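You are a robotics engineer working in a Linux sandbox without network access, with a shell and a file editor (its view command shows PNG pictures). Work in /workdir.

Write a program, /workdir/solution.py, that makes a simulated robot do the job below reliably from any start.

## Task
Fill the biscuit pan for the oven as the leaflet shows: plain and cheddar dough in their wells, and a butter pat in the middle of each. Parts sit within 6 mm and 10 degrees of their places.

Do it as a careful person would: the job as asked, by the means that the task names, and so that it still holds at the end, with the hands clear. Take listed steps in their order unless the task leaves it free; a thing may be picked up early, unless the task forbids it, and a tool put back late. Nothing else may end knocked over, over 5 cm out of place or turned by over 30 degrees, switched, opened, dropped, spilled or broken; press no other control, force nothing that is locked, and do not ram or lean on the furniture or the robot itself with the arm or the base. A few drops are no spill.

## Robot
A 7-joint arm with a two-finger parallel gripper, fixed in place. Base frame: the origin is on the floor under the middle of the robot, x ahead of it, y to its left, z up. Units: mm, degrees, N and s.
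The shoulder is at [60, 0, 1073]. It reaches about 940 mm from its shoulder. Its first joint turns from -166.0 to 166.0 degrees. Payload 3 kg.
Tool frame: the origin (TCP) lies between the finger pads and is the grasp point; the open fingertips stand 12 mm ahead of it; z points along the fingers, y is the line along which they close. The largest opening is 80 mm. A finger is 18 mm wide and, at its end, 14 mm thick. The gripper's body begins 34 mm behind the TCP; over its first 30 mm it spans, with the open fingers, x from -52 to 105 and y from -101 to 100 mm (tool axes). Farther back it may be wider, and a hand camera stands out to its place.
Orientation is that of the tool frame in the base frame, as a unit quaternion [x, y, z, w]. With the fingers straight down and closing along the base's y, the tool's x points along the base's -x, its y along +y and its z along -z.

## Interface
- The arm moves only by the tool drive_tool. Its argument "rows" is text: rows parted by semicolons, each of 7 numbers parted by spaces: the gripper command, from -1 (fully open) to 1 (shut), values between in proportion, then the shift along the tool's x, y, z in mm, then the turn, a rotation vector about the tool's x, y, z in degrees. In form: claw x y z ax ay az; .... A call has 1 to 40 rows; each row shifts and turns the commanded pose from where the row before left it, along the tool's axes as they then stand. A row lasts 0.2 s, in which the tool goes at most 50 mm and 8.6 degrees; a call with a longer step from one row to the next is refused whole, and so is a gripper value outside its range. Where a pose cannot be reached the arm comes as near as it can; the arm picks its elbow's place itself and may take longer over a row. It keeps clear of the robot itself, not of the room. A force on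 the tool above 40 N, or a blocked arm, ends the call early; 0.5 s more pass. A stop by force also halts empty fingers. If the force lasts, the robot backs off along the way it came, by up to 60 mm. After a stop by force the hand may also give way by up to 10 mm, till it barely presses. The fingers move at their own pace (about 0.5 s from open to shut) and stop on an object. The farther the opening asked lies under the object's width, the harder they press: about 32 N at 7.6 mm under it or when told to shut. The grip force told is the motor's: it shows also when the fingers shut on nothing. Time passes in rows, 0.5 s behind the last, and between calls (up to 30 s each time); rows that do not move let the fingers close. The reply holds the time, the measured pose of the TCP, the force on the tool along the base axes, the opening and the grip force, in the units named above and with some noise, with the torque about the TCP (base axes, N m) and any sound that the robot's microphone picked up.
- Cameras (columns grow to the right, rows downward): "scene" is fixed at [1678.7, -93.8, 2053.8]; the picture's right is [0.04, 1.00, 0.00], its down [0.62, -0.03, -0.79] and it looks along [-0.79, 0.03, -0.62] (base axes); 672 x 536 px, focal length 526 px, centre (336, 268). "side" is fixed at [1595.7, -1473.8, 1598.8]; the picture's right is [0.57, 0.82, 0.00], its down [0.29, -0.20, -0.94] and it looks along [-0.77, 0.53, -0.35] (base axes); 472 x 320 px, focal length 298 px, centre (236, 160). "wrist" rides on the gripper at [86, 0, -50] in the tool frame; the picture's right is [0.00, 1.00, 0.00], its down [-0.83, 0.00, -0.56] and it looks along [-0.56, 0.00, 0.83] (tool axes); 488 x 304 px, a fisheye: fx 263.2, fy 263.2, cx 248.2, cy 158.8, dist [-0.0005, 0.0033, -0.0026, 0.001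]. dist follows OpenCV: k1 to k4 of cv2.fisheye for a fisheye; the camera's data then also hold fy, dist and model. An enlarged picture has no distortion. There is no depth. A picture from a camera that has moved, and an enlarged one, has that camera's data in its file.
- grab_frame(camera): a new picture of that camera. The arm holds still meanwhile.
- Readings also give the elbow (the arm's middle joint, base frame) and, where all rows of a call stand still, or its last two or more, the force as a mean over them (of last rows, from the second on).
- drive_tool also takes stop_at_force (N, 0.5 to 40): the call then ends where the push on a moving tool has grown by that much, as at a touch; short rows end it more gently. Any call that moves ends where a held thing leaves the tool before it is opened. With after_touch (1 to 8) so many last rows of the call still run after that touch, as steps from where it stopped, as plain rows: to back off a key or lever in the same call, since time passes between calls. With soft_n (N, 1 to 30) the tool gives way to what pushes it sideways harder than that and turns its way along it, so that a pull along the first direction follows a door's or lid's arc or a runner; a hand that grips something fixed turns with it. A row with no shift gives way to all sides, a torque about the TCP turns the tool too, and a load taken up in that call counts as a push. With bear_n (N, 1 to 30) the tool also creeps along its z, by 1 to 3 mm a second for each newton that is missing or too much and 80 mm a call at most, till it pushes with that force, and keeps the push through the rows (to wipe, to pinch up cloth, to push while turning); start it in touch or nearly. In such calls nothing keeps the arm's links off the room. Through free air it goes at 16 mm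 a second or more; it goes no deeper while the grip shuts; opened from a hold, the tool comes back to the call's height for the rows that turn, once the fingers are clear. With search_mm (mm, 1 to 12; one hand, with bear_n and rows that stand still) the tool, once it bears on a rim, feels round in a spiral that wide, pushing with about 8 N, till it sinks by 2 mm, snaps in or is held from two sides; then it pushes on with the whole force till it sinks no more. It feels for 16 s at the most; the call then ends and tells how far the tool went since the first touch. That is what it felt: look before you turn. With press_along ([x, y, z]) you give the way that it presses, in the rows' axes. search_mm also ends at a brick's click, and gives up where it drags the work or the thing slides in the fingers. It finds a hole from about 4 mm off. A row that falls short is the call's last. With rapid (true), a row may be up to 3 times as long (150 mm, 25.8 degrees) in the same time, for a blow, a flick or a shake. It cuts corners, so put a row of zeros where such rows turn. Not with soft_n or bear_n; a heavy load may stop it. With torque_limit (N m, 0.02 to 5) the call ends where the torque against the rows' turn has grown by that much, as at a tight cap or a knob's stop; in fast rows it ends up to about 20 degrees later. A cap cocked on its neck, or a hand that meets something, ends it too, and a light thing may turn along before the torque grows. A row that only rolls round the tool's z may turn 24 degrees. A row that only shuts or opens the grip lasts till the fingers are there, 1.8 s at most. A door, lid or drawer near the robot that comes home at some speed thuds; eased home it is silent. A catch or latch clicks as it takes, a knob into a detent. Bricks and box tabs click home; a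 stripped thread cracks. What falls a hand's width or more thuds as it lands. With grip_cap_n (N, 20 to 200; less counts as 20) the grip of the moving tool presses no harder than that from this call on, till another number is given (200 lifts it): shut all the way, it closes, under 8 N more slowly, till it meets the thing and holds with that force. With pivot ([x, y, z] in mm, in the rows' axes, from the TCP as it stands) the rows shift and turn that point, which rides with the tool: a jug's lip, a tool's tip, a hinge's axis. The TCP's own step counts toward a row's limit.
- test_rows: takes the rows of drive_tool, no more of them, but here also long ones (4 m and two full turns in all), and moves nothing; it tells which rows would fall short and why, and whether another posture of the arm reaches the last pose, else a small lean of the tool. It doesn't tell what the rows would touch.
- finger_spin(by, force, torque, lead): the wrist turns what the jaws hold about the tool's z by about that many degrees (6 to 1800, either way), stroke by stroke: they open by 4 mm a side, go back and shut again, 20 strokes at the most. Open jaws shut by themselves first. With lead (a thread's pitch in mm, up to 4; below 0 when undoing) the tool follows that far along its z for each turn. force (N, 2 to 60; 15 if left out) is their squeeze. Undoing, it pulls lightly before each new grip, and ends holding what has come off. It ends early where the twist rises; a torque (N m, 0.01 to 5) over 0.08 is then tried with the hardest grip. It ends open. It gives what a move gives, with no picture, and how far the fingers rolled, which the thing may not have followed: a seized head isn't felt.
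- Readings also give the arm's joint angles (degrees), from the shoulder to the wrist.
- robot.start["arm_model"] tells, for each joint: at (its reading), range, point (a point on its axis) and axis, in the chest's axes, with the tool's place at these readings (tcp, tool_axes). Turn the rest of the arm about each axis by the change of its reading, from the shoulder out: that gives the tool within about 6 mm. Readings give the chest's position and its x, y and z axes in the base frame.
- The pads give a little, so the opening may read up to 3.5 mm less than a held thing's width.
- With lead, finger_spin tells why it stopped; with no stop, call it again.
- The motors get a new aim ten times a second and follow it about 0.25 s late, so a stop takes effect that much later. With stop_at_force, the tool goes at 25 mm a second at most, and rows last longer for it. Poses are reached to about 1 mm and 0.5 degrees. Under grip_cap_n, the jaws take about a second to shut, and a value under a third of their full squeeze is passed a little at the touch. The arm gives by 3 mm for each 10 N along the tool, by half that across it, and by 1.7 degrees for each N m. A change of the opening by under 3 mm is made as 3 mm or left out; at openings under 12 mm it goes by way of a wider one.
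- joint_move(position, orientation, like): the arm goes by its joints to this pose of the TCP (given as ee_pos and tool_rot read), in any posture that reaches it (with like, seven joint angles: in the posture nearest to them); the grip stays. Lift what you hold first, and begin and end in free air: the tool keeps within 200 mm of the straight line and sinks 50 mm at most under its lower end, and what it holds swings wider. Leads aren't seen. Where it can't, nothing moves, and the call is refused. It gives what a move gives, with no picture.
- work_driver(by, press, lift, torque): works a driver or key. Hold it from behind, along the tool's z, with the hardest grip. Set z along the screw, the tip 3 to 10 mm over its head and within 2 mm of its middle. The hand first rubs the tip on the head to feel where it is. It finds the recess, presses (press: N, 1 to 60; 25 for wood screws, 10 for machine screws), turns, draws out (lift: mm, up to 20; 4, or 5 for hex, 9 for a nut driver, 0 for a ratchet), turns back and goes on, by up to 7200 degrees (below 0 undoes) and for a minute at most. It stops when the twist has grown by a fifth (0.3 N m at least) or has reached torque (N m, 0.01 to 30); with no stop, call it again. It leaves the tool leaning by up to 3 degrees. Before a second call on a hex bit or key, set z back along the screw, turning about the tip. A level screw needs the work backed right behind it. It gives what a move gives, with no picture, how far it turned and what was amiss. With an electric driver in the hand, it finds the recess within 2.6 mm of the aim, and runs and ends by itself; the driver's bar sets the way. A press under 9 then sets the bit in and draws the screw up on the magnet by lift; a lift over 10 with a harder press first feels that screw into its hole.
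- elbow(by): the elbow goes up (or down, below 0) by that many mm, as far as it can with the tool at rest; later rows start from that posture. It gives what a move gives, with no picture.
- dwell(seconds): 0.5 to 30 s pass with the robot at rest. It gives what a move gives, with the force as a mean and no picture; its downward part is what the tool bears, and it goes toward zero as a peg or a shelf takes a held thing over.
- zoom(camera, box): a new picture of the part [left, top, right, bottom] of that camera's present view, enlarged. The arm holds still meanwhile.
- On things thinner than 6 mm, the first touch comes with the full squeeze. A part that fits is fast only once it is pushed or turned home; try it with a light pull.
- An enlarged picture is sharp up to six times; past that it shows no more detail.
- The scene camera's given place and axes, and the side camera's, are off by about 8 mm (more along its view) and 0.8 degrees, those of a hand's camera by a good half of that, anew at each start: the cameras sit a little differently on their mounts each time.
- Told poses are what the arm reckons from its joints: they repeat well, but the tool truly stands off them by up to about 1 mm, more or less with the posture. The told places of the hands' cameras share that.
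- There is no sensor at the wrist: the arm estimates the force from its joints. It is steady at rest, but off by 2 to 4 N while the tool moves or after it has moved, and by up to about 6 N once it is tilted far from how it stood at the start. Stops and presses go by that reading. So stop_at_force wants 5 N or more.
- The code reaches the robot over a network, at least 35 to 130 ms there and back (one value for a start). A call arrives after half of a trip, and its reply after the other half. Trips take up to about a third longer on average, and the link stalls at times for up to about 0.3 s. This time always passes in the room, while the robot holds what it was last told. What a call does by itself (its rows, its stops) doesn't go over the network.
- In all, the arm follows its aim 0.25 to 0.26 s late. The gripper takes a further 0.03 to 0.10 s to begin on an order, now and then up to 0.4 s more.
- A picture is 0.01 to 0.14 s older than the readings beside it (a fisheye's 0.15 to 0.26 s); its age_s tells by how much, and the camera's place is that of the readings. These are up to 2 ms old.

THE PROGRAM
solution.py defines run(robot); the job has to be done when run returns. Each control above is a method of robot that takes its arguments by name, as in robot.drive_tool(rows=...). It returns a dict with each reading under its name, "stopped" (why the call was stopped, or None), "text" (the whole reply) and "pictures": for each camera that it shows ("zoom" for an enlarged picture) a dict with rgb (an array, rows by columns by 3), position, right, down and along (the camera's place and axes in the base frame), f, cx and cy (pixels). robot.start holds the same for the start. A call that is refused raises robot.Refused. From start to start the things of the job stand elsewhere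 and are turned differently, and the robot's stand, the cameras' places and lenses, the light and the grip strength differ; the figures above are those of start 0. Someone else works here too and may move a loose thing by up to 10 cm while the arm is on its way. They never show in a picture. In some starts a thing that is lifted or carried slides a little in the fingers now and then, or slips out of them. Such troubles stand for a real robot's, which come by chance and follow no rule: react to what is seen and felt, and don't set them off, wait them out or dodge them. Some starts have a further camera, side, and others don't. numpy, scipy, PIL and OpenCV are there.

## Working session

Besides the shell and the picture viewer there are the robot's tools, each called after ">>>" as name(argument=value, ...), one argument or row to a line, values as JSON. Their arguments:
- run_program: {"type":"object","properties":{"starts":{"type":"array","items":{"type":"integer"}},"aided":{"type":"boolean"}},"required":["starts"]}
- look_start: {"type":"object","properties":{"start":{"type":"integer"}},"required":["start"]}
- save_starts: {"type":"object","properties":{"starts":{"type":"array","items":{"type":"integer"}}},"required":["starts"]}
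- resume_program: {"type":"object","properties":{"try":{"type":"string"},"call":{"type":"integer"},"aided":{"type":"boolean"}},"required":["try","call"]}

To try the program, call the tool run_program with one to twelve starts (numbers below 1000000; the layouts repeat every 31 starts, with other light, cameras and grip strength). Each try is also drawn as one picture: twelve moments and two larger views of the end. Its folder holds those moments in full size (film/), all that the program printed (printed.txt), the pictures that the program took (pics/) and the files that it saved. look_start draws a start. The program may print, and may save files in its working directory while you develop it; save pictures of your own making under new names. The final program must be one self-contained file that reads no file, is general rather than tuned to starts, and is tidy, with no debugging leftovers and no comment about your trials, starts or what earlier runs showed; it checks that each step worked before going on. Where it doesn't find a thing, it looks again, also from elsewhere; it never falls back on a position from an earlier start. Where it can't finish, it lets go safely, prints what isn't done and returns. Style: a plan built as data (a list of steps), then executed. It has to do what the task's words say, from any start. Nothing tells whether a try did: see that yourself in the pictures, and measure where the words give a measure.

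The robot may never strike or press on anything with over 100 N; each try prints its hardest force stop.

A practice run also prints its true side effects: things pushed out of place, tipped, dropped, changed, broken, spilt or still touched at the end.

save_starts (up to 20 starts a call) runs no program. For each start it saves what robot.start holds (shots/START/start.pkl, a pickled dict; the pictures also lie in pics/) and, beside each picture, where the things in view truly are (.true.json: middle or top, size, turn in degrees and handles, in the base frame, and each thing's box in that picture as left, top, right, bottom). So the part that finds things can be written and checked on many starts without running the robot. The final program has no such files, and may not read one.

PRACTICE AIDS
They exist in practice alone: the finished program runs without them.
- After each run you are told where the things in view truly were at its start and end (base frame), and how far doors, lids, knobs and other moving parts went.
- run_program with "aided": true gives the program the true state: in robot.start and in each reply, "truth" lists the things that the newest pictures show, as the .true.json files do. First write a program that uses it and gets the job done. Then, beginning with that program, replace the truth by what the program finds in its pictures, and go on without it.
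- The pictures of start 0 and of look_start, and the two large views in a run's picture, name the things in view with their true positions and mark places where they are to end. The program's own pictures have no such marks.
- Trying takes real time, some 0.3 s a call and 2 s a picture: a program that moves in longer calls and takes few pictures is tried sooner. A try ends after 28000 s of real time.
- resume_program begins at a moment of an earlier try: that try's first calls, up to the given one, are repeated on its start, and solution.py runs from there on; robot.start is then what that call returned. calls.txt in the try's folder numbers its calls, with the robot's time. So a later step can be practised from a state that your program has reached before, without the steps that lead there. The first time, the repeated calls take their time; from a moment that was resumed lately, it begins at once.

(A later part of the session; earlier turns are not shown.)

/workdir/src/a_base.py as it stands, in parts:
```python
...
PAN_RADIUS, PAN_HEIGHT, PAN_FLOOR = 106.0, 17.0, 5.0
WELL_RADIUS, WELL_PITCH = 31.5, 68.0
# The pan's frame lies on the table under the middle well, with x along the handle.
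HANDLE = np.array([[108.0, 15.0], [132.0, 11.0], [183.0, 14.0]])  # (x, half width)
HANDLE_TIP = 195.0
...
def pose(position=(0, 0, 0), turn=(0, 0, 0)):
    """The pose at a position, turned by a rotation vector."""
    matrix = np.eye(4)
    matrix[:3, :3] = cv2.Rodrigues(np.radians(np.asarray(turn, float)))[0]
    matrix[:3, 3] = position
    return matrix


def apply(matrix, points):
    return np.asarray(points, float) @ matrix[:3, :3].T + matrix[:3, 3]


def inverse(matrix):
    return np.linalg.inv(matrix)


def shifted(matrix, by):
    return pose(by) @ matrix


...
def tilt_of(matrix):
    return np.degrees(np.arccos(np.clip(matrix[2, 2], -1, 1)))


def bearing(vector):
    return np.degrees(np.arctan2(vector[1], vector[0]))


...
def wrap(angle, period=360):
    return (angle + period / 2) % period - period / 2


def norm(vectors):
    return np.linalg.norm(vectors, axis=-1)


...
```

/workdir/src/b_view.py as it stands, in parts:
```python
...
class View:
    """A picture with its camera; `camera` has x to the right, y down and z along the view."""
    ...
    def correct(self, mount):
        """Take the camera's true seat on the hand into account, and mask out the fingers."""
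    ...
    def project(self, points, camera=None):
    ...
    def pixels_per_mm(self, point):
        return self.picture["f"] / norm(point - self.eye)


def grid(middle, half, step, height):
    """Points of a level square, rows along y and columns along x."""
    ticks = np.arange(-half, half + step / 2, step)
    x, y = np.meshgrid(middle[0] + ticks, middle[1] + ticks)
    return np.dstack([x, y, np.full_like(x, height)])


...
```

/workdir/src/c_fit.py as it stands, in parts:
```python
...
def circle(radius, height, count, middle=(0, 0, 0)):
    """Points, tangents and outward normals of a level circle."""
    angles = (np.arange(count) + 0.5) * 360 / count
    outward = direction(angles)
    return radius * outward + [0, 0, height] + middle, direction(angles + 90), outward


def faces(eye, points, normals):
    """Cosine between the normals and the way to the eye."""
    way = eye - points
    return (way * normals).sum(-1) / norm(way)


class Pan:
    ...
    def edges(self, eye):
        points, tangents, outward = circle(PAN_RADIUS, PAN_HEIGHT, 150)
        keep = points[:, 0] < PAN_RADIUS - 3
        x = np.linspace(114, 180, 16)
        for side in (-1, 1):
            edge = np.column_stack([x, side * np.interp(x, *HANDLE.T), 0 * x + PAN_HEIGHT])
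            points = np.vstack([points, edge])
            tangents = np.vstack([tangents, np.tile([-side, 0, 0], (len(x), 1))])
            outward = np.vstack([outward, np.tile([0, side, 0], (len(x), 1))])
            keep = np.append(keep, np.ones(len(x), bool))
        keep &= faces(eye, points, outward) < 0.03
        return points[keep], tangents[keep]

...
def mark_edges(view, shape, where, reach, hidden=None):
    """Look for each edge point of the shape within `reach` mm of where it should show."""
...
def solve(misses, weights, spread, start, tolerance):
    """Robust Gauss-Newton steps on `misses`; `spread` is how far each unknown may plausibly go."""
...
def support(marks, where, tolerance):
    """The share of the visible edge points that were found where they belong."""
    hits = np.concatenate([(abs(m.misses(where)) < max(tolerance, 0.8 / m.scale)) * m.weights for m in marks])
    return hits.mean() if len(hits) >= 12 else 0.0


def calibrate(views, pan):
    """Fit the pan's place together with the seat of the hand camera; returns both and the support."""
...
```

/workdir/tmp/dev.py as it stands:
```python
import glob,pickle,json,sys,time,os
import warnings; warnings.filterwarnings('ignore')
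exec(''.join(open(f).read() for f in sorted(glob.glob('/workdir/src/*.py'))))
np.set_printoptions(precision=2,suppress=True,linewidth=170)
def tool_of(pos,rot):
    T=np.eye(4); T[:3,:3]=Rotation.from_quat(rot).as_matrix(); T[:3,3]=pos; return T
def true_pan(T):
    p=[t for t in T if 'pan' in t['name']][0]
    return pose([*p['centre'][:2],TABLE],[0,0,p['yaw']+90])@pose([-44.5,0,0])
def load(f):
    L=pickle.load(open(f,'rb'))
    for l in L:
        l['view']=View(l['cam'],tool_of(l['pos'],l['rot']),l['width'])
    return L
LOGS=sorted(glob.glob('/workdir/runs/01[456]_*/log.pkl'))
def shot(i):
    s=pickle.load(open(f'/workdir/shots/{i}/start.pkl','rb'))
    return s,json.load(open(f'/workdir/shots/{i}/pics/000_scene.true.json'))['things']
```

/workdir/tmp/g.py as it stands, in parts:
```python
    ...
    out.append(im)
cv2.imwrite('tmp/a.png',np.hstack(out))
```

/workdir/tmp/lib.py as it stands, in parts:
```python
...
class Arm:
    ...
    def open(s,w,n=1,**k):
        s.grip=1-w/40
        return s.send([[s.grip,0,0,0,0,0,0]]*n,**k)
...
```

```bash
cd /workdir && cat > src/d_shapes.py <<'E'
def box_distance(offsets):
    """Signed distance to a box, from how far a point lies beyond each pair of its faces."""
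    return norm(np.maximum(offsets, 0)) + np.minimum(offsets.max(-1), 0)


class Food:
    """A piece's outline, to be found as any change of colour."""

    def contrast(self, step):
        return norm(step * [1.0, 2.5, 1.5])


class Round(Food):
    """A dough round, in its own frame: the origin in its middle and z along its axis."""
    width, height = 54.0, 28.0

    def edges(self, eye):
        points, tangents = [], []
        for side in (-1, 1):
            rim, along, outward = circle(self.width / 2, side * self.height / 2, 64)
            face, wall = faces(eye, rim, np.array([0, 0, side])), faces(eye, rim, outward)
            keep = (face > 0) | (wall > 0.15)
            points.append(rim[keep])
            tangents.append(along[keep])
        return np.vstack(points), np.vstack(tangents)

    def distance(self, points):
        return box_distance(np.stack([norm(points[..., :2]) - self.width / 2,
                                      abs(points[..., 2]) - self.height / 2], -1))


class Pat(Food):
    """A butter pat, in its own frame: the origin in its middle and z across its thickness."""
    width, height = 24.0, 13.0
    half = np.array([width, width, height]) / 2

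    def edges(self, eye):
        points, tangents = [], []
        axes = np.eye(3)
        for axis, first, second in product(range(3), (-1, 1), (-1, 1)):
            normals = [first * axes[axis - 1], second * axes[axis - 2]]
            middle = sum(normals) * (self.half - 0.2)
            low, high = sorted(faces(eye, middle, normal) for normal in normals)
            if high > 0.15 and not 0 < low < 0.1 or high > 0 > low and axis == 2:
                reach = self.half[axis] - 2.5
                line = middle + np.arange(-reach, reach + 0.1, 1.9)[:, None] * axes[axis]
                points.append(line)
                tangents.append(np.tile(axes[axis], (len(line), 1)))
        return np.vstack(points), np.vstack(tangents)

    def distance(self, points):
        return box_distance(abs(points) - self.half)


ROUND, PAT = Round(), Pat()
SHAPES = {"plain": ROUND, "cheddar": ROUND, "butter": PAT}


def fit(shape, where, views, spread, reaches, hidden=None):
    """Move a shape onto its edges in the views; returns its pose and the support.

    `spread` tells how far it may plausibly shift along and turn about its own axes.
    """
    x = np.zeros(6)
    for reach in reaches:
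        marks = [mark_edges(view, shape, where @ pose(x[:3], x[3:]), reach, hidden) for view in views]

        def misses(x):
            moved = where @ pose(x[:3], x[3:])
            return np.concatenate([m.misses(moved) for m in marks])

        weights = np.concatenate([m.weights * min(1.0, m.scale / 2) for m in marks])
        x = solve(misses, weights, spread, x, max(reach / 2, 0.8))
    where = where @ pose(x[:3], x[3:])
    return where, support(marks, where, 1.0)


E
cat >> tmp/dev.py <<'E'
def kind_of(t): return 'plain' if 'plain' in t['name'] else 'cheddar' if 'cheddar' in t['name'] else 'butter' if t['name']=='butter pat' else None
def inview(v,c,m=12):
    u=v.project(c); h,w=v.open.shape
    return m<u[0]<w-m and m<u[1]<h-m and v.open[int(u[1]),int(u[0])]
def calibrated(f):
    L=load(f); P=true_pan(L[0]['truth']); V=[l['view'] for l in L if l['tag'][0]=='v']
    W,M,sup=calibrate(V,P)
    for l in L:
        if l['tag']=='close': l['view'].correct(M)
    return L,V,W,M
E
cat > tmp/t3.py <<'E'
exec(open('/workdir/tmp/dev.py').read())
rng=np.random.default_rng(0); A={}
for f in LOGS[1:]:
    L,V,W,M=calibrated(f)
    for l in L:
        if l['tag']!='close': continue
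        t=l['target']; k=kind_of(t); sh=SHAPES[k]; c=np.array(t['centre'],float)
        if not any(norm(c-u['centre'])<2 for u in l['truth']): continue
        if k=='butter' and t['tilt']==0: c[2]+=.5
        s=pose(c+rng.normal(0,1.5,3),[0,0,t['yaw']+rng.normal(0,5)])
        vs=[v for v in V if inview(v,c) and v.pixels_per_mm(c)>.55]
        r=(6,4,2.5,1.5,1.5) if k!='butter' else (4,3,2,1.5,1.5)
        a,sa=fit(sh,s,vs,[6,6,4,10,10,15],r)
        b,sb=fit(sh,a,[l['view']],[4,4,3,6,6,8],(3,2,1.5,1.2))
        d,sd=fit(sh,b,vs+[l['view']],[4,4,3,6,6,8],(2,1.5,1.2))
        for n,q,sq in (('survey',a,sa),('close',b,sb),('both',d,sd)):
            e=[*(q[:3,3]-c),tilt_of(q)-t['tilt'],wrap(bearing(q[:3,0])-t['yaw'],90) if k=='butter' else 0,sq]
            A.setdefault((k,n),[]).append(e)
            if max(abs(np.array(e[:3])))>3.2 or abs(e[3])>7 or abs(e[4])>4: print(f[-16:-8],k,n,c,t['tilt'],len(vs),np.array(e))
for k,e in A.items():
    e=np.array(e); print(k,len(e),'mean',e.mean(0),'sd',e.std(0),'minsup',e[:,5].min().round(2))
E
time python3 tmp/t3.py
```

```text
_start33 plain both [677. 196. 759.] 13 1 [-0.6   0.49 -3.68  0.54  0.    0.81]
_start33 plain close [774. 379. 762.] 0 3 [ 0.16 -0.64 -3.79  1.17  0.    0.96]
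_start33 cheddar survey [787. 200. 759.] 14 1 [-3.02 -0.83  0.09 -7.09  0.    0.67]
_start33 plain close [774. 464. 762.] 0 3 [ 0.44 -1.1  -4.5   1.68  0.    1.  ]
_start33 cheddar close [580. 207. 754.] 0 4 [-0.34 -0.4  -3.82  4.31  0.    0.91]
_start33 cheddar both [580. 207. 754.] 0 4 [ 0.54 -0.77 -3.37  1.72  0.    0.58]
_start33 plain close [709. 593. 754.] 0 2 [-0.59 -1.14 -4.34  1.11  0.    1.  ]
_start33 cheddar close [690. 507. 762.] 0 4 [ 0.59 -1.24 -4.37  1.74  0.    0.81]
_start37 plain close [ 780. -314.  762.] 0 3 [-2.62  0.74 -4.74  3.96  0.    1.  ]
_start37 plain both [ 780. -314.  762.] 0 3 [-1.82 -0.29 -3.45  0.69  0.    0.77]
_start37 cheddar survey [ 720. -374.  762.] 0 3 [-3.51  0.3  -2.15  1.31  0.    0.58]
_start37 cheddar close [ 720. -374.  762.] 0 3 [-2.61 -0.03 -4.14  2.71  0.    0.89]
_start37 cheddar both [ 720. -374.  762.] 0 3 [-2.53 -0.48 -3.61  2.06  0.    0.64]
_start37 plain survey [ 878. -236.  762.] 0 2 [-0.73 -0.22 -3.76  1.24  0.    0.72]
_start37 plain close [ 878. -236.  762.] 0 2 [-2.49 -0.6  -5.68  0.24  0.    0.98]
_start37 plain both [ 878. -236.  762.] 0 2 [-2.72 -1.29 -3.78  1.82  0.    0.71]
_start37 cheddar close [ 691. -285.  762.] 0 4 [-2.3  -0.1  -4.02  1.23  0.    0.81]
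_start37 cheddar both [ 691. -285.  762.] 0 4 [-2.22 -0.23 -3.66  0.98  0.    0.6 ]
_start37 plain survey [ 751. -225.  762.] 0 4 [-1.86 -0.1  -3.24  1.13  0.    0.76]
_start37 plain close [ 751. -225.  762.] 0 4 [-3.49  1.11 -5.77  5.42  0.    0.92]
_start37 plain both [ 751. -225.  762.] 0 4 [-2.88 -0.52 -4.1   2.51  0.    0.65]
_start37 cheddar survey [ 865. -118.  754.] 0 2 [-2.26  0.22 -3.28  0.81  0.    0.61]
_start37 cheddar close [ 865. -118.  754.] 0 2 [-2.14 -0.64 -4.7   0.46  0.    0.92]
_start37 cheddar both [ 865. -118.  754.] 0 2 [-1.98 -1.01 -3.95  1.27  0.    0.68]
_start40 plain close [565. 128. 754.] 0 4 [-0.66  0.68 -4.3   1.55  0.    0.88]
_start40 plain both [565. 128. 754.] 0 4 [-0.09  0.85 -3.47  1.77  0.    0.69]
_start40 plain close [727. 325. 762.] 0 3 [-0.74  1.42 -4.63  3.57  0.    1.  ]
_start40 plain both [727. 325. 762.] 0 3 [ 0.26  1.24 -3.68  1.73  0.    0.73]
_start40 cheddar close [729. 184. 762.] 0 2 [-1.46  0.68 -4.54  4.37  0.    0.96]
_start40 cheddar both [729. 184. 762.] 0 2 [-0.43  0.22 -3.75  1.31  0.    0.66]
_start40 plain close [736. 417. 762.] 0 3 [-0.87  0.65 -4.33  3.72  0.    0.95]
_start40 cheddar survey [634. 256. 762.] 0 4 [ 1.11 -0.23 -3.52  0.69  0.    0.59]
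_start40 cheddar close [634. 256. 762.] 0 4 [-1.13  0.56 -4.95  3.27  0.    0.98]
_start40 cheddar both [634. 256. 762.] 0 4 [-0.24  0.49 -3.9   2.68  0.    0.61]
_start40 plain close [636. 394. 762.] 0 4 [-0.23  0.31 -4.5   1.12  0.    0.89]
_start40 plain both [636. 394. 762.] 0 4 [ 0.7   0.32 -3.41  0.25  0.    0.78]
_start40 cheddar close [644. 478. 762.] 0 3 [-0.91  0.97 -3.95  2.65  0.    0.95]
_start40 cheddar both [644. 478. 762.] 0 3 [-0.8   0.69 -4.02  1.92  0.    0.63]
_start41 butter survey [289. 568. 752.] 24 2 [ 0.26  1.37 -3.62 -9.23 -3.21  0.69]
_start41 butter close [289. 568. 752.] 24 2 [  0.64   1.62  -2.3  -11.33  -0.3    0.69]
_start41 butter both [289. 568. 752.] 24 2 [ 0.66  2.58 -3.41 -9.56  0.97  0.65]
_start41 plain close [763. 222. 761.] 18 2 [ 0.33  1.64 -3.23 -0.02  0.    1.  ]
_start41 plain both [763. 222. 761.] 18 2 [-0.05  1.89 -3.96  0.15  0.    0.71]
_start41 plain close [708. 357. 762.] 0 4 [-0.75  0.91 -4.24  4.36  0.    0.98]
_start41 cheddar close [780. 309. 762.] 0 3 [-0.32  1.01 -3.6   2.09  0.    0.97]
_start41 cheddar both [780. 309. 762.] 0 3 [-0.4   0.61 -3.49  2.42  0.    0.62]
_start41 plain close [785. 479. 762.] 0 3 [-0.04  0.56 -4.78  1.47  0.    1.  ]
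_start41 cheddar close [693. 238. 762.] 0 2 [-1.13  1.47 -4.65  3.31  0.    0.95]
_start41 cheddar both [693. 238. 762.] 0 2 [-0.12  1.22 -3.68  1.04  0.    0.66]
_start41 plain close [700. 439. 762.] 0 4 [-0.71  0.16 -3.91  3.34  0.    0.84]
_start42 plain close [693. 216. 762.] 0 4 [-1.41  0.73 -4.53  4.6   0.    0.94]
_start42 plain both [693. 216. 762.] 0 4 [-0.44  0.35 -3.96  3.6   0.    0.75]
_start42 plain close [775. 344. 762.] 0 3 [-0.76  0.63 -4.35  3.57  0.    1.  ]
_start42 plain both [775. 344. 762.] 0 3 [ 0.38  0.36 -3.31  2.1   0.    0.78]
_start42 cheddar survey [781. 192. 762.] 0 2 [-0.86  0.06 -3.94  4.82  0.    0.56]
_start42 cheddar close [781. 192. 762.] 0 2 [-1.66  1.09 -5.74  3.1   0.    0.99]
_start42 cheddar both [781. 192. 762.] 0 2 [-1.82  1.1  -6.04  3.15  0.    0.55]
_start42 plain close [774. 429. 762.] 0 3 [-0.18 -0.18 -4.85  0.76  0.    0.97]
_start42 cheddar close [692. 301. 762.] 0 4 [-0.5  -0.3  -3.59  1.39  0.    0.94]
_start42 plain close [690. 386. 762.] 0 4 [-0.08 -0.18 -4.72  2.66  0.    0.96]
_start42 plain both [690. 386. 762.] 0 4 [ 1.23 -0.33 -3.23  0.29  0.    0.76]
_start44 butter survey [482.  175.  753.5] 0 3 [ 0.2  -0.14  1.65  3.68 -4.7   0.8 ]
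_start44 plain close [ 534. -289.  762.] 0 2 [-1.05 -0.11 -3.9   5.41  0.    0.97]
_start44 plain both [ 534. -289.  762.] 0 2 [-0.88  0.08 -4.21  5.14  0.    0.68]
_start44 plain close [ 710. -244.  762.] 0 3 [-1.75  0.5  -5.06  3.1   0.    0.96]
_start44 plain both [ 710. -244.  762.] 0 3 [-1.06 -0.48 -3.37  2.3   0.    0.72]
_start44 plain close [ 770. -184.  762.] 0 3 [-1.27 -0.71 -3.92  2.33  0.    0.92]
_start44 cheddar survey [853. -88. 754.] 0 1 [-1.49 -3.47 -3.    4.11  0.    0.5 ]
_start44 cheddar close [853. -88. 754.] 0 1 [-1.04 -1.83 -4.2   1.35  0.    0.91]
_start44 cheddar both [853. -88. 754.] 0 1 [-0.95 -2.01 -3.98  1.07  0.    0.61]
_start44 plain close [725. -85. 762.] 0 4 [-0.5   0.06 -4.56  4.39  0.    0.94]
_start44 cheddar survey [ 790. -293.  760.] 17 1 [ 3.17  0.23  0.42 -9.63  0.    0.6 ]
_start44 cheddar close [ 790. -293.  760.] 17 1 [  1.33   0.36  -1.27 -12.63   0.     0.62]
_start44 cheddar both [ 790. -293.  760.] 17 1 [  1.51   0.15  -0.46 -12.66   0.     0.44]
_start45 plain survey [636. 256. 761.] 17 1 [-3.2   0.39 -0.5   1.    0.    0.74]
_start45 plain both [636. 256. 761.] 17 1 [-3.61 -0.47 -4.03  1.86  0.    0.66]
_start45 plain survey [557. 640. 754.] 0 2 [-1.47  4.55  0.39 12.56  0.    0.51]
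_start45 plain close [557. 640. 754.] 0 2 [-2.75  4.61  0.27 19.27  0.    0.68]
_start45 plain both [557. 640. 754.] 0 2 [-2.78  4.65  0.4  19.25  0.    0.5 ]
_start45 cheddar close [530. 267. 762.] 0 2 [-1.7  -1.28 -3.73  3.95  0.    0.81]
_start45 cheddar both [530. 267. 762.] 0 2 [-0.69 -1.34 -3.56  0.88  0.    0.75]
_start45 plain close [624. 514. 762.] 0 3 [-1.56 -1.23 -4.44  2.42  0.    0.93]
_start45 plain both [624. 514. 762.] 0 3 [-0.47 -0.93 -3.44  0.27  0.    0.75]
_start45 cheddar close [540. 387. 762.] 0 4 [-1.34 -1.23 -4.61  1.27  0.    0.82]
_start45 plain close [540. 472. 762.] 0 4 [-1.83 -1.43 -4.46  2.85  0.    0.98]
_start45 plain both [540. 472. 762.] 0 4 [-0.5  -1.41 -3.42  0.04  0.    0.72]
_start45 cheddar survey [540. 557. 762.] 0 3 [-0.42 -1.04 -3.78  0.09  0.    0.61]
_start45 cheddar close [540. 557. 762.] 0 3 [-1.74 -1.82 -5.92  1.61  0.    0.88]
_start45 cheddar both [540. 557. 762.] 0 3 [-2.45 -2.   -7.03  2.1   0.    0.44]
('butter', 'survey') 49 mean [ 0.03 -0.26  1.36  1.33 -0.46  0.89] sd [1.03 0.77 0.83 2.02 1.05 0.05] minsup 0.69
('butter', 'close') 49 mean [-0.24 -0.14  0.99  0.99  0.01  0.99] sd [0.95 0.84 0.6  2.07 0.47 0.04] minsup 0.69
('butter', 'both') 49 mean [-0.24 -0.18  1.12  1.1   0.01  0.9 ] sd [1.06 0.85 0.75 1.86 0.51 0.05] minsup 0.65
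('plain', 'survey') 28 mean [-0.03  0.   -2.31  1.42  0.    0.73] sd [1.2  1.4  1.   2.58 0.   0.06] minsup 0.51
('plain', 'close') 28 mean [-1.08  0.28 -4.1   3.05  0.    0.94] sd [1.04 1.15 1.16 3.54 0.   0.08] minsup 0.68
('plain', 'both') 28 mean [-0.44 -0.   -3.14  1.96  0.    0.73] sd [1.26 1.21 0.88 3.52 0.   0.06] minsup 0.5
('cheddar', 'survey') 19 mean [-0.66 -0.2  -2.27  0.59  0.    0.59] sd [1.57 1.28 1.26 3.34 0.   0.05] minsup 0.5
('cheddar', 'close') 19 mean [-1.07 -0.28 -3.9   1.22  0.    0.86] sd [0.94 1.03 1.33 3.98 0.   0.13] minsup 0.5
('cheddar', 'both') 19 mean [-0.67 -0.48 -3.56  0.64  0.    0.61] sd [1.13 1.   1.33 3.39 0.   0.07] minsup 0.44
real	0m6.222s
user	0m6.164s
sys	0m0.252s
```

```bash
cd /workdir && cat > tmp/t4.py <<'E'
exec(open('/workdir/tmp/dev.py').read())
G=[]
for f in (LOGS[1],LOGS[4]):
    L,V,W,M=calibrated(f)
    for l in [l for l in L if l['tag']=='close'][6::2]:
        t=l['target']; k=kind_of(t); sh=SHAPES[k]; c=np.array(t['centre'],float); v=l['view']
        if k=='butter': c[2]+=.5
        s=pose(c,[0,0,t['yaw']])
        p,_=sh.edges(apply(inverse(s),v.eye)); u=v.project(apply(s,p)); m=v.project(c).astype(int)
        im=cv2.resize(v.picture['rgb'],None,fx=1.5,fy=1.5,interpolation=cv2.INTER_CUBIC)[...,::-1].copy()
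        im=np.clip(im*(200/np.percentile(im,98)),0,255).astype(np.uint8)
        for q in u: cv2.circle(im,tuple(((q+.5)*1.5).astype(int)),1,(255,0,0),-1)
        G.append(cv2.getRectSubPix(im,(440,440),tuple(m*1.5)))
cv2.imwrite('tmp/a.png',np.vstack([np.hstack(G[:4]),np.hstack(G[4:8])]))
E
python3 tmp/t4.py
```

```text
(no output)
```

View /workdir/tmp/a.png

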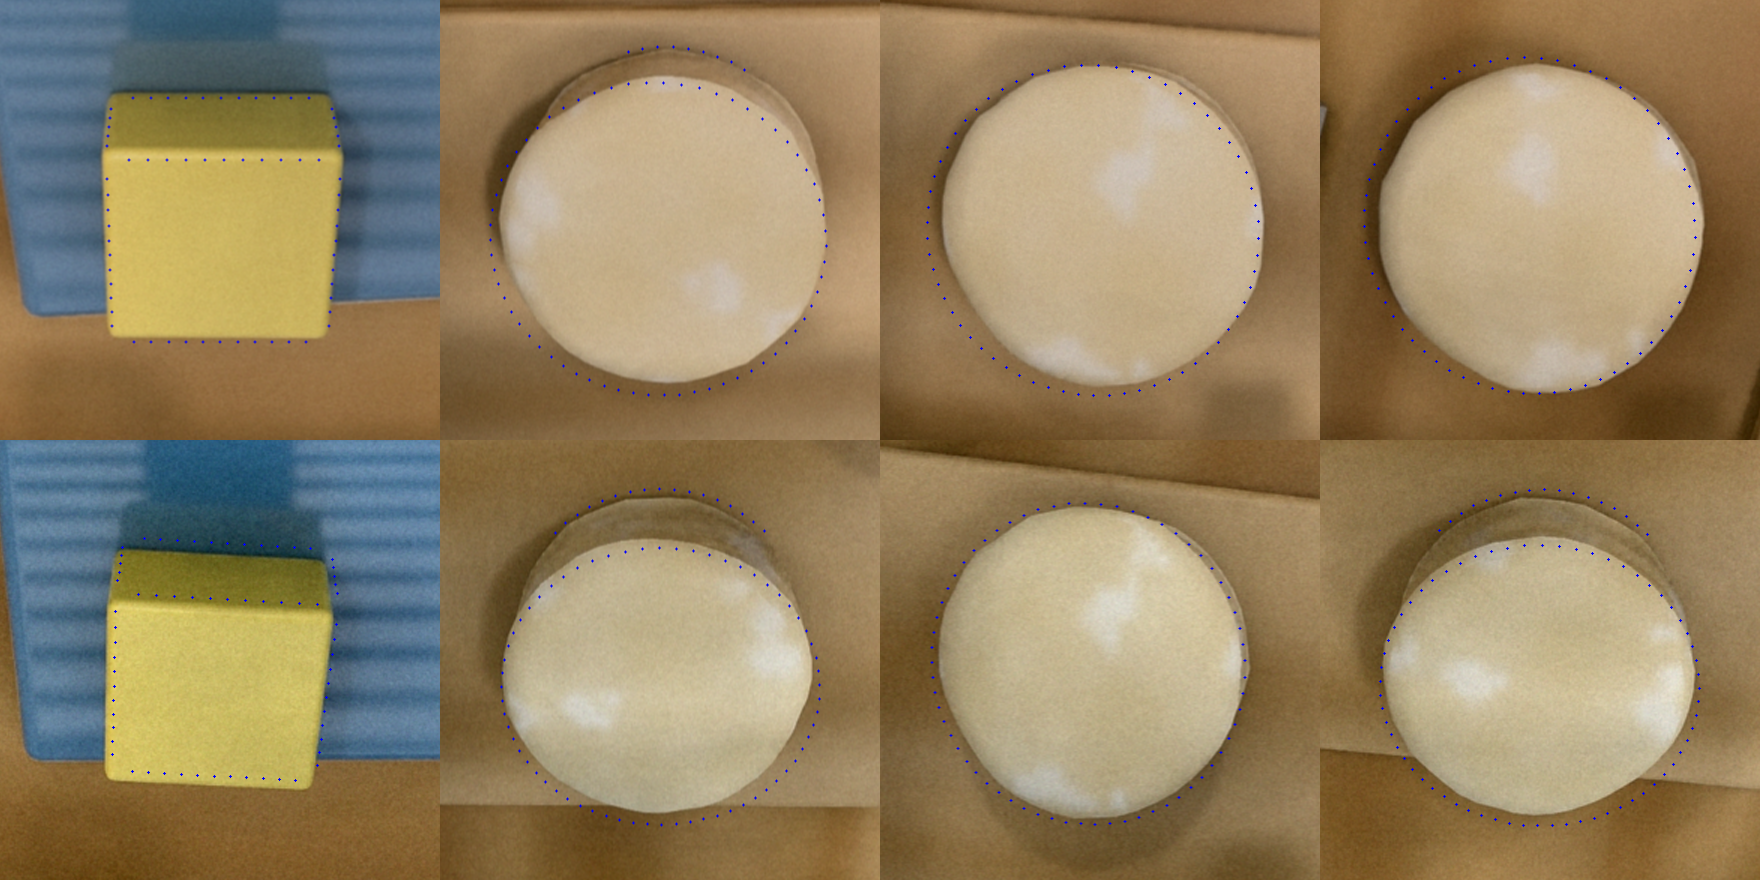

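```bash
cd /workdir && cat > tmp/t5.py <<'E'
exec(open('/workdir/tmp/dev.py').read())
from scipy.optimize import least_squares
D={'r':[],'p':[]}
for f in LOGS[1:]:
    L,V,W,M=calibrated(f)
    for l in L:
        if l['tag']!='close': continue
        t=l['target']; k=kind_of(t); sh=SHAPES[k]; c=np.array(t['centre'],float)
        if t['tilt'] or not any(norm(c-u['centre'])<2 for u in l['truth']): continue
        if k=='butter': c[2]+=.5
        s=pose(c,[0,0,t['yaw']])
        vs=[v for v in V if inview(v,c) and v.pixels_per_mm(c)>.7]+[l['view']]
        a,sa=fit(sh,s@pose([0,0,-3 if k!='butter' else 0]),vs,[6,6,4,1,1,15],(3,2,1.5))
        s[:2,3]=a[:2,3]
        D['p' if k=='butter' else 'r'].append((s,[mark_edges(v,sh,a,2) for v in vs]))
for key,DD in D.items():
    def res(x):
        out=[]
        for i,(s,ms) in enumerate(DD):
            w=shifted(s,[*x[4+2*i:6+2*i],0])
            for m in ms:
                p=m.points.copy(); top=p[:,2]>(0 if key=='r' else 6); low=p[:,2]<(0 if key=='r' else -6); r=27 if key=='r' else 12
                p[top,:2]*=1+x[0]/r; p[top,2]+=x[1]; p[low,:2]*=1+x[2]/r; p[low,2]+=x[3]
                out.append(((m.view.project(apply(w,p))-m.pixels)*m.normals).sum(-1)/m.scale*m.weights*min(1,m.scale/2))
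        return np.concatenate(out)
    r=least_squares(res,np.zeros(4+2*len(DD)),loss='cauchy',f_scale=.5,max_nfev=15)
    print(key,r.x[:4],np.median(abs(r.fun)))
E
python3 tmp/t5.py
```

```text
r [-0.08 -3.13 -1.82 -6.14] 0.19736492785947074
p [0.12 1.   0.24 2.05] 0.08258102240431717
```

```bash
cd /workdir && python3 - <<'E'
s=open('src/c_fit.py').read()
s=s.replace('circle(PAN_RADIUS, PAN_HEIGHT, 150)','circle(PAN_RADIUS, PAN_OUTLINE, 150)').replace('0 * x + PAN_HEIGHT','0 * x + PAN_OUTLINE')
open('src/c_fit.py','w').write(s)
s=open('src/a_base.py').read()
s=s.replace('WELL_RADIUS,','PAN_OUTLINE = 16.0  # height of the bevelled edge that a camera sees\nWELL_RADIUS,',1).replace('[[108.0, 15.0], [132.0, 11.0], [183.0, 14.0]]','[[108.0, 15.3], [132.0, 11.3], [183.0, 14.3]]')
open('src/a_base.py','w').write(s)
s=open('src/d_shapes.py').read()
s=s.replace('''        for side in (-1, 1):
            rim, along, outward = circle(self.width / 2, side * self.height / 2, 64)
            face, wall = faces(eye, rim, np.array([0, 0, side])), faces(eye, rim, outward)
''','''        for radius, height in self.rims:
            rim, along, outward = circle(radius, height, 64)
            face, wall = faces(eye, rim, np.array([0, 0, np.sign(height)])), faces(eye, rim, outward)
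''').replace('''    width, height = 54.0, 28.0
''','''    width, height = 54.0, 28.0
    rims = ((26.9, 10.0), (26.6, -14.0))  # (radius, height): the top is domed above its rim
''')
open('src/d_shapes.py','w').write(s)
E
sed -i "s/s@pose(\[0,0,-3 if k!='butter' else 0\])/s/; s/p\[low,2\]+=x\[3\]/p[low,2]+=0*x[3]/" tmp/t5.py; python3 tmp/t5.py; python3 tmp/t3.py
```

```text
r [ 0.01 -0.03 -0.81 52.03] 0.19670745678691945
p [ 0.12  0.05 -0.35  6.97] 0.08558942862475225
_start33 plain survey [677. 196. 759.] 13 1 [-0.22  0.19 -0.57 -8.01  0.    0.5 ]
_start33 cheddar survey [787. 200. 759.] 14 1 [-1.63 -0.74  1.05 -8.55  0.    0.47]
_start37 plain survey [ 596. -376.  760.] 17 1 [-1.44  1.39  1.86 -9.67  0.    0.53]
_start41 butter survey [289. 568. 752.] 24 2 [ 0.46  1.24 -4.41 -9.15 -3.11  0.65]
_start41 butter close [289. 568. 752.] 24 2 [  0.88   2.29  -3.45 -10.32   0.61   0.69]
_start41 butter both [289. 568. 752.] 24 2 [ 0.86  3.06 -4.28 -9.02  2.59  0.58]
_start44 cheddar survey [ 623. -337.  762.] 0 3 [-2.24  0.08  3.44  1.45  0.    0.58]
_start44 cheddar survey [ 790. -293.  760.] 17 1 [ 2.41  0.06  0.03 -7.36  0.    0.6 ]
('butter', 'survey') 49 mean [ 0.04 -0.27  0.45  1.29 -0.33  0.89] sd [1.04 0.77 0.81 1.98 0.93 0.05] minsup 0.65
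('butter', 'close') 49 mean [-0.23 -0.1   0.04  0.99  0.04  0.99] sd [0.95 0.87 0.62 1.95 0.47 0.04] minsup 0.69
('butter', 'both') 49 mean [-0.23 -0.15  0.19  1.1   0.05  0.9 ] sd [1.06 0.89 0.74 1.8  0.61 0.06] minsup 0.58
('plain', 'survey') 28 mean [ 0.19 -0.27  0.34  0.99  0.    0.83] sd [0.97 0.95 0.55 2.87 0.   0.1 ] minsup 0.5
('plain', 'close') 28 mean [-0.91 -0.12 -1.57  1.43  0.    0.99] sd [0.95 0.81 0.57 1.06 0.   0.01] minsup 0.95
('plain', 'both') 28 mean [-0.24 -0.3  -0.17  0.81  0.    0.78] sd [1.07 0.84 0.71 0.63 0.   0.08] minsup 0.54
('cheddar', 'survey') 19 mean [-0.31 -0.11  0.38  0.77  0.    0.67] sd [1.36 0.97 1.06 3.15 0.   0.09] minsup 0.47
('cheddar', 'close') 19 mean [-0.87 -0.39 -1.19  1.01  0.    0.98] sd [0.92 0.92 0.85 1.72 0.   0.04] minsup 0.81
('cheddar', 'both') 19 mean [-0.43 -0.56 -0.26  0.82  0.    0.72] sd [0.93 0.97 0.62 1.07 0.   0.04] minsup 0.67
```

```bash
cd /workdir && sed -i 's/(26.6, -14.0)/(25.9, -14.0)/' src/d_shapes.py && cat > tmp/t6.py <<'E'
exec(open('/workdir/tmp/dev.py').read())
S={}
def top(v,t,r,dz):
    p=np.array(t['centre'])+[0,0,dz]+np.vstack([circle(q,0,12)[0] for q in (r*.3,r*.65,r)])
    c=v.at(p); return np.nanmean(c,0) if np.isfinite(c).all() else None
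def go(v,T,P,tag):
    w=v.at(apply(P,np.vstack([circle(r,0,60)[0] for r in (118,125,132)])))
    if np.isfinite(w[:,0]).mean()<.3: return
    w=np.nanmedian(w,0); S.setdefault('wood'+tag,[]).append(w)
    for t in T:
        k=kind_of(t)
        c=top(v,t,*((5,6.5) if k=='butter' else (16,12))) if k else top(v,t,8,3) if 'sifter' in t['name'] else None
        if c is not None and v.pixels_per_mm(np.array(t['centre']))>.55: S.setdefault(k or 'sifter',[]).append(np.r_[c-w,w])
    for t in T:
        if t['name'] in('pastry board','butter slab'):
            Q=pose(t['centre'],[0,0,t['yaw']]); g=grid([0,0],45,5,4)*[1,2,1]; c=v.at(apply(Q,g)).reshape(-1,3)
            if np.isfinite(c).mean()>.5: S.setdefault(t['name'],[]).append(np.r_[np.nanmedian(c,0)-w,w])
for f in LOGS:
    L,V,W,M=calibrated(f)
    for l in L:
        if l['tag'][0]=='v': go(l['view'],l['truth'],W,f[-10:-8])
for i in range(31):
    s,T=shot(i); v=View(s['pictures']['wrist'],tool_of(s['ee_pos'],s['tool_rot']),80).correct(np.eye(4)); go(v,T,true_pan(T),'')
for k,e in S.items():
    e=np.array(e)[:,:3]; print(k,len(e),'mean',e.mean(0),'sd',e.std(0),'lo',np.percentile(e,2,0),'hi',np.percentile(e,98,0))
im=np.full((700,1400,3),255,np.uint8); col={'plain':(120,120,120),'cheddar':(0,100,255),'butter':(0,190,190),'sifter':(255,0,255),'pastry board':(0,0,120),'butter slab':(255,0,0)}
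for k,c in col.items():
    for e in S.get(k,[]):
        cv2.circle(im,(int(350+e[1]*700),int(450-e[2]*500)),2,c,-1); cv2.circle(im,(int(950+e[0]*400),int(450-e[2]*500)),2,c,-1)
for x in (350,950): cv2.line(im,(x,0),(x,700),(0,0,0))
cv2.line(im,(0,450),(1400,450),(0,0,0)); cv2.imwrite('tmp/a.png',im)
E
python3 tmp/t6.py
```

```text
wood31 7 mean [ 4.72  0.28 -0.44] sd [0.06 0.01 0.03] lo [ 4.64  0.26 -0.49] hi [ 4.82  0.29 -0.4 ]
plain 113 mean [ 0.52 -0.17  0.26] sd [0.11 0.02 0.08] lo [ 0.3  -0.21  0.15] hi [ 0.74 -0.13  0.43]
butter 298 mean [ 0.4  -0.15 -0.16] sd [0.15 0.02 0.1 ] lo [ 0.13 -0.22 -0.32] hi [ 0.75 -0.12  0.12]
cheddar 77 mean [ 0.38  0.12 -0.37] sd [0.11 0.02 0.16] lo [ 0.16  0.07 -0.67] hi [ 0.58  0.16 -0.03]
pastry board 31 mean [ 0.25 -0.05  0.08] sd [0.07 0.02 0.06] lo [ 0.1  -0.08 -0.03] hi [ 0.35 -0.02  0.2 ]
butter slab 33 mean [-0.32 -0.54  0.63] sd [0.13 0.05 0.07] lo [-0.52 -0.66  0.53] hi [-0.02 -0.47  0.78]
wood33 7 mean [ 4.94  0.26 -0.4 ] sd [0.13 0.01 0.04] lo [ 4.74  0.25 -0.46] hi [ 5.1   0.27 -0.35]
wood37 7 mean [ 4.75  0.35 -0.47] sd [0.11 0.01 0.04] lo [ 4.57  0.33 -0.53] hi [ 4.89  0.36 -0.41]
wood40 7 mean [ 4.65  0.21 -0.5 ] sd [0.11 0.01 0.05] lo [ 4.44  0.19 -0.58] hi [ 4.78  0.22 -0.44]
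wood41 7 mean [ 4.73  0.2  -0.36] sd [0.06 0.01 0.02] lo [ 4.66  0.19 -0.4 ] hi [ 4.83  0.21 -0.32]
wood42 7 mean [ 4.68  0.28 -0.63] sd [0.08 0.01 0.06] lo [ 4.57  0.26 -0.7 ] hi [ 4.83  0.3  -0.55]
wood44 7 mean [ 4.85  0.25 -0.41] sd [0.09 0.01 0.04] lo [ 4.69  0.24 -0.47] hi [ 4.95  0.26 -0.35]
wood45 7 mean [ 4.72  0.15 -0.31] sd [0.08 0.01 0.04] lo [ 4.6   0.14 -0.37] hi [ 4.82  0.17 -0.25]
wood 31 mean [ 4.83  0.26 -0.44] sd [0.2  0.06 0.11] lo [ 4.43  0.17 -0.68] hi [ 5.13  0.39 -0.28]
```

View /workdir/tmp/a.png

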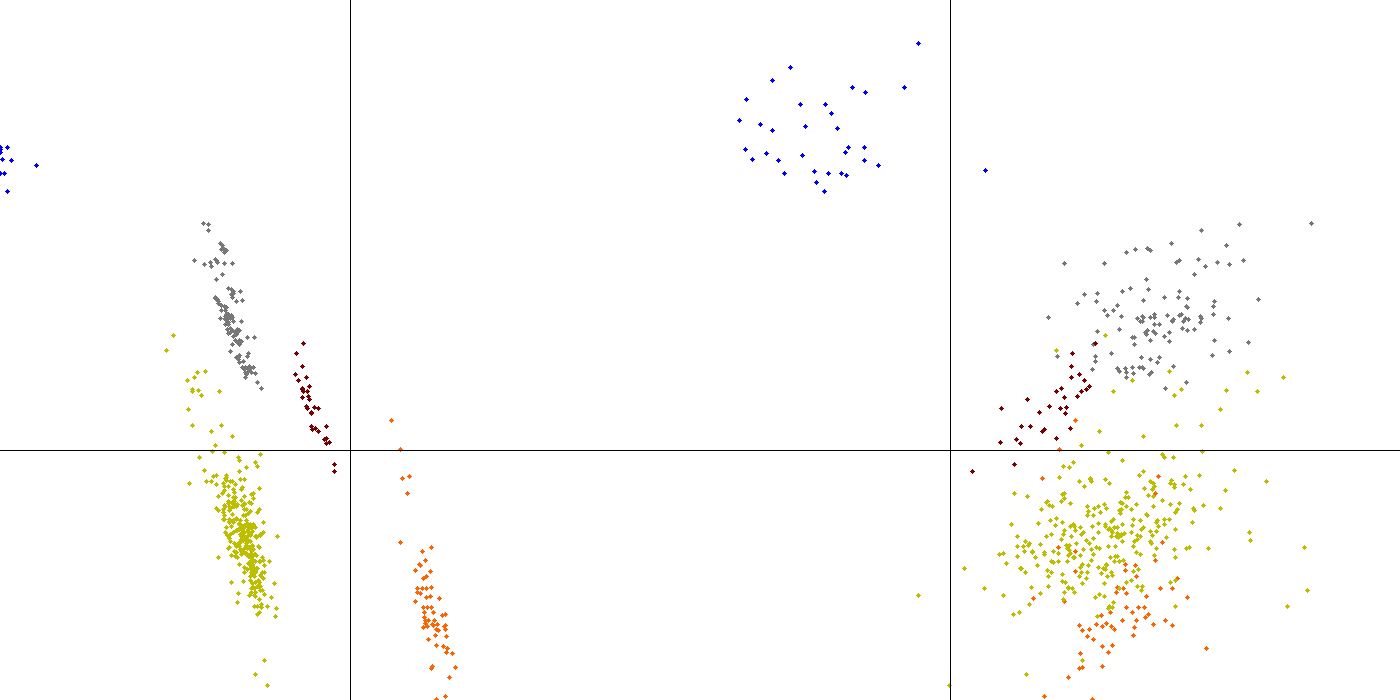

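```bash
cd /workdir && cat > tmp/t7.py <<'E'
exec(open('/workdir/tmp/dev.py').read())
S={}; N=[]; seen=set()
class Low(Pan):
    def edges(s,eye):
        p,t,o=circle(PAN_RADIUS,7,150); k=(p[:,0]<100)&(faces(eye,p,o)>.1); return p[k],t[k]
for f in LOGS:
    L,V,W,M=calibrated(f)
    rr=apply(W,np.vstack([circle(r,0,60)[0] for r in (118,125,132)]))
    w=np.nanmedian(np.vstack([v.at(rr) for v in V]),0)
    for v in V:
        try:
            m=mark_edges(v,Low(),W,5); e=apply(inverse(W),v.eye); o=m.points*[1,1,0]/106
            N+=list(zip(faces(e,m.points,o)[m.weights>.9],m.misses(W)[m.weights>.9]))
        except Exception: pass
    for l in L:
        for t in l['truth']:
            if t['name'] not in seen and not kind_of(t): seen.add(t['name']); print(t)
        if l['tag'][0] not in 'vc': continue
        v=l['view']; im=cv2.GaussianBlur(v.colour,(0,0),1.0 if l['tag'][0]=='v' else 4)-w
        def add(k,p):
            c=v.at(p,im); c=c[np.isfinite(c[:,0])&(norm(p-v.eye)<460)]; S.setdefault(k,[]).append(c)
        C=np.array([t['centre'] for t in L[3]['truth'] if kind_of(t)])
        for t in l['truth']:
            k=kind_of(t); c=np.array(t['centre'],float)
            if k and not t['tilt']: add(k,c+np.vstack([circle(q*(7 if k=='butter' else 21),6.5 if k=='butter' else 12,12)[0] for q in (.3,.7,1)]))
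            if t['name']=='pastry board':
                p=apply(pose(c,[0,0,t['yaw']]),(grid([0,0],65,10,4)*[1,2.3,1]).reshape(-1,3)); add('board',p[norm(p[:,None,:2]-C[None,:,:2]).min(1)>52])
        p=apply(W,np.vstack([circle(r,0,60)[0] for r in (116,122)]+[grid([190,0],50,10,0).reshape(-1,3)*[1,1.5,1]])); q=apply(inverse(W),p)
        add('wood',p[(abs(q[:,1])>30)&(q[:,0]>-60)&(norm(p[:,None,:2]-C[None,:,:2]).min(1)>50)])
A=np.array([[1,0,-.3],[0,1,0],[0,.2,1]])
for k,e in S.items():
    e=np.vstack(e); print(k,len(e),'corr',np.corrcoef(e.T)[[0,0,1],[1,2,2]]); e=e@A
    print('   mean',np.round(e.mean(0),3).tolist(),'sd',np.round(e.std(0),3).tolist(),'corr',np.corrcoef(e.T)[[0,0,1],[1,2,2]])
N=np.array(N)
for a in np.arange(.1,.7,.1):
    k=(N[:,0]>a)&(N[:,0]<a+.1)
    if k.any(): print(round(a,1),k.sum(),np.percentile(N[k,1],[10,50,90]))
E
python3 tmp/t7.py
```

```text
{'name': 'cast iron biscuit pan', 'centre': [470.0, 404.0, 748.0], 'size': [212.0, 301.0, 17.0], 'yaw': 0.0, 'tilt': 0, 'foot_top_z': [740.0, 757.0]}
{'name': 'pastry board', 'centre': [682.0, 380.0, 744.0], 'size': [150.0, 335.0, 8.0], 'yaw': 0.0, 'tilt': 0, 'foot_top_z': [740.0, 748.0]}
{'name': 'butter slab', 'centre': [295.0, 515.0, 743.0], 'size': [105.0, 200.0, 7.0], 'yaw': 0.0, 'tilt': 0, 'foot_top_z': [740.0, 747.0]}
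{'name': 'red measuring spoon', 'centre': [893.0, 230.0, 746.0], 'size': [36.0, 19.0, 112.0], 'yaw': -90.0, 'tilt': 84, 'foot_top_z': [731.0, 761.0]}
{'name': 'leaflet', 'centre': [890.0, 101.0, 873.0], 'size': [420.0, 193.0, 265.0], 'yaw': -49.0, 'tilt': 0, 'foot_top_z': [740.0, 1005.0]}
{'name': 'green measuring spoon', 'centre': [890.0, 237.0, 746.0], 'size': [29.0, 15.0, 105.0], 'yaw': -90.0, 'tilt': 87, 'foot_top_z': [735.0, 757.0]}
{'name': 'holder plate', 'centre': [909.0, -251.0, 763.0], 'size': [164.0, 164.0, 22.0], 'yaw': -45.0, 'tilt': 0, 'foot_top_z': [752.0, 774.0]}
{'name': 'blue measuring spoon', 'centre': [791.0, -319.0, 745.0], 'size': [19.0, 10.0, 96.0], 'yaw': -135.0, 'tilt': 90, 'foot_top_z': [740.0, 750.0]}
plain 4302 corr [-0.41  0.32 -0.8 ]
   mean [0.463, -0.111, 0.112] sd [0.129, 0.01, 0.057] corr [-0.3  -0.36  0.04]
butter 7966 corr [-0.56  0.58 -0.83]
   mean [0.407, -0.192, -0.261] sd [0.158, 0.013, 0.083] corr [-0.12  0.13  0.13]
cheddar 2951 corr [-0.47  0.67 -0.79]
   mean [0.309, 0.045, -0.516] sd [0.143, 0.042, 0.232] corr [ 0.06  0.56 -0.09]
board 1698 corr [-0.7   0.81 -0.91]
   mean [0.235, -0.031, -0.007] sd [0.174, 0.015, 0.057] corr [-0.38  0.37 -0.52]
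wood 7022 corr [ 0.64 -0.6  -0.91]
   mean [-0.231, -0.006, 0.009] sd [0.454, 0.04, 0.33] corr [ 0.54 -0.83 -0.64]
0.1 252 [0.24 0.68 1.01]
0.2 199 [0.14 0.52 0.89]
0.3 141 [-0.07  0.48  0.76]
0.4 58 [-0.34  0.32  0.56]
```

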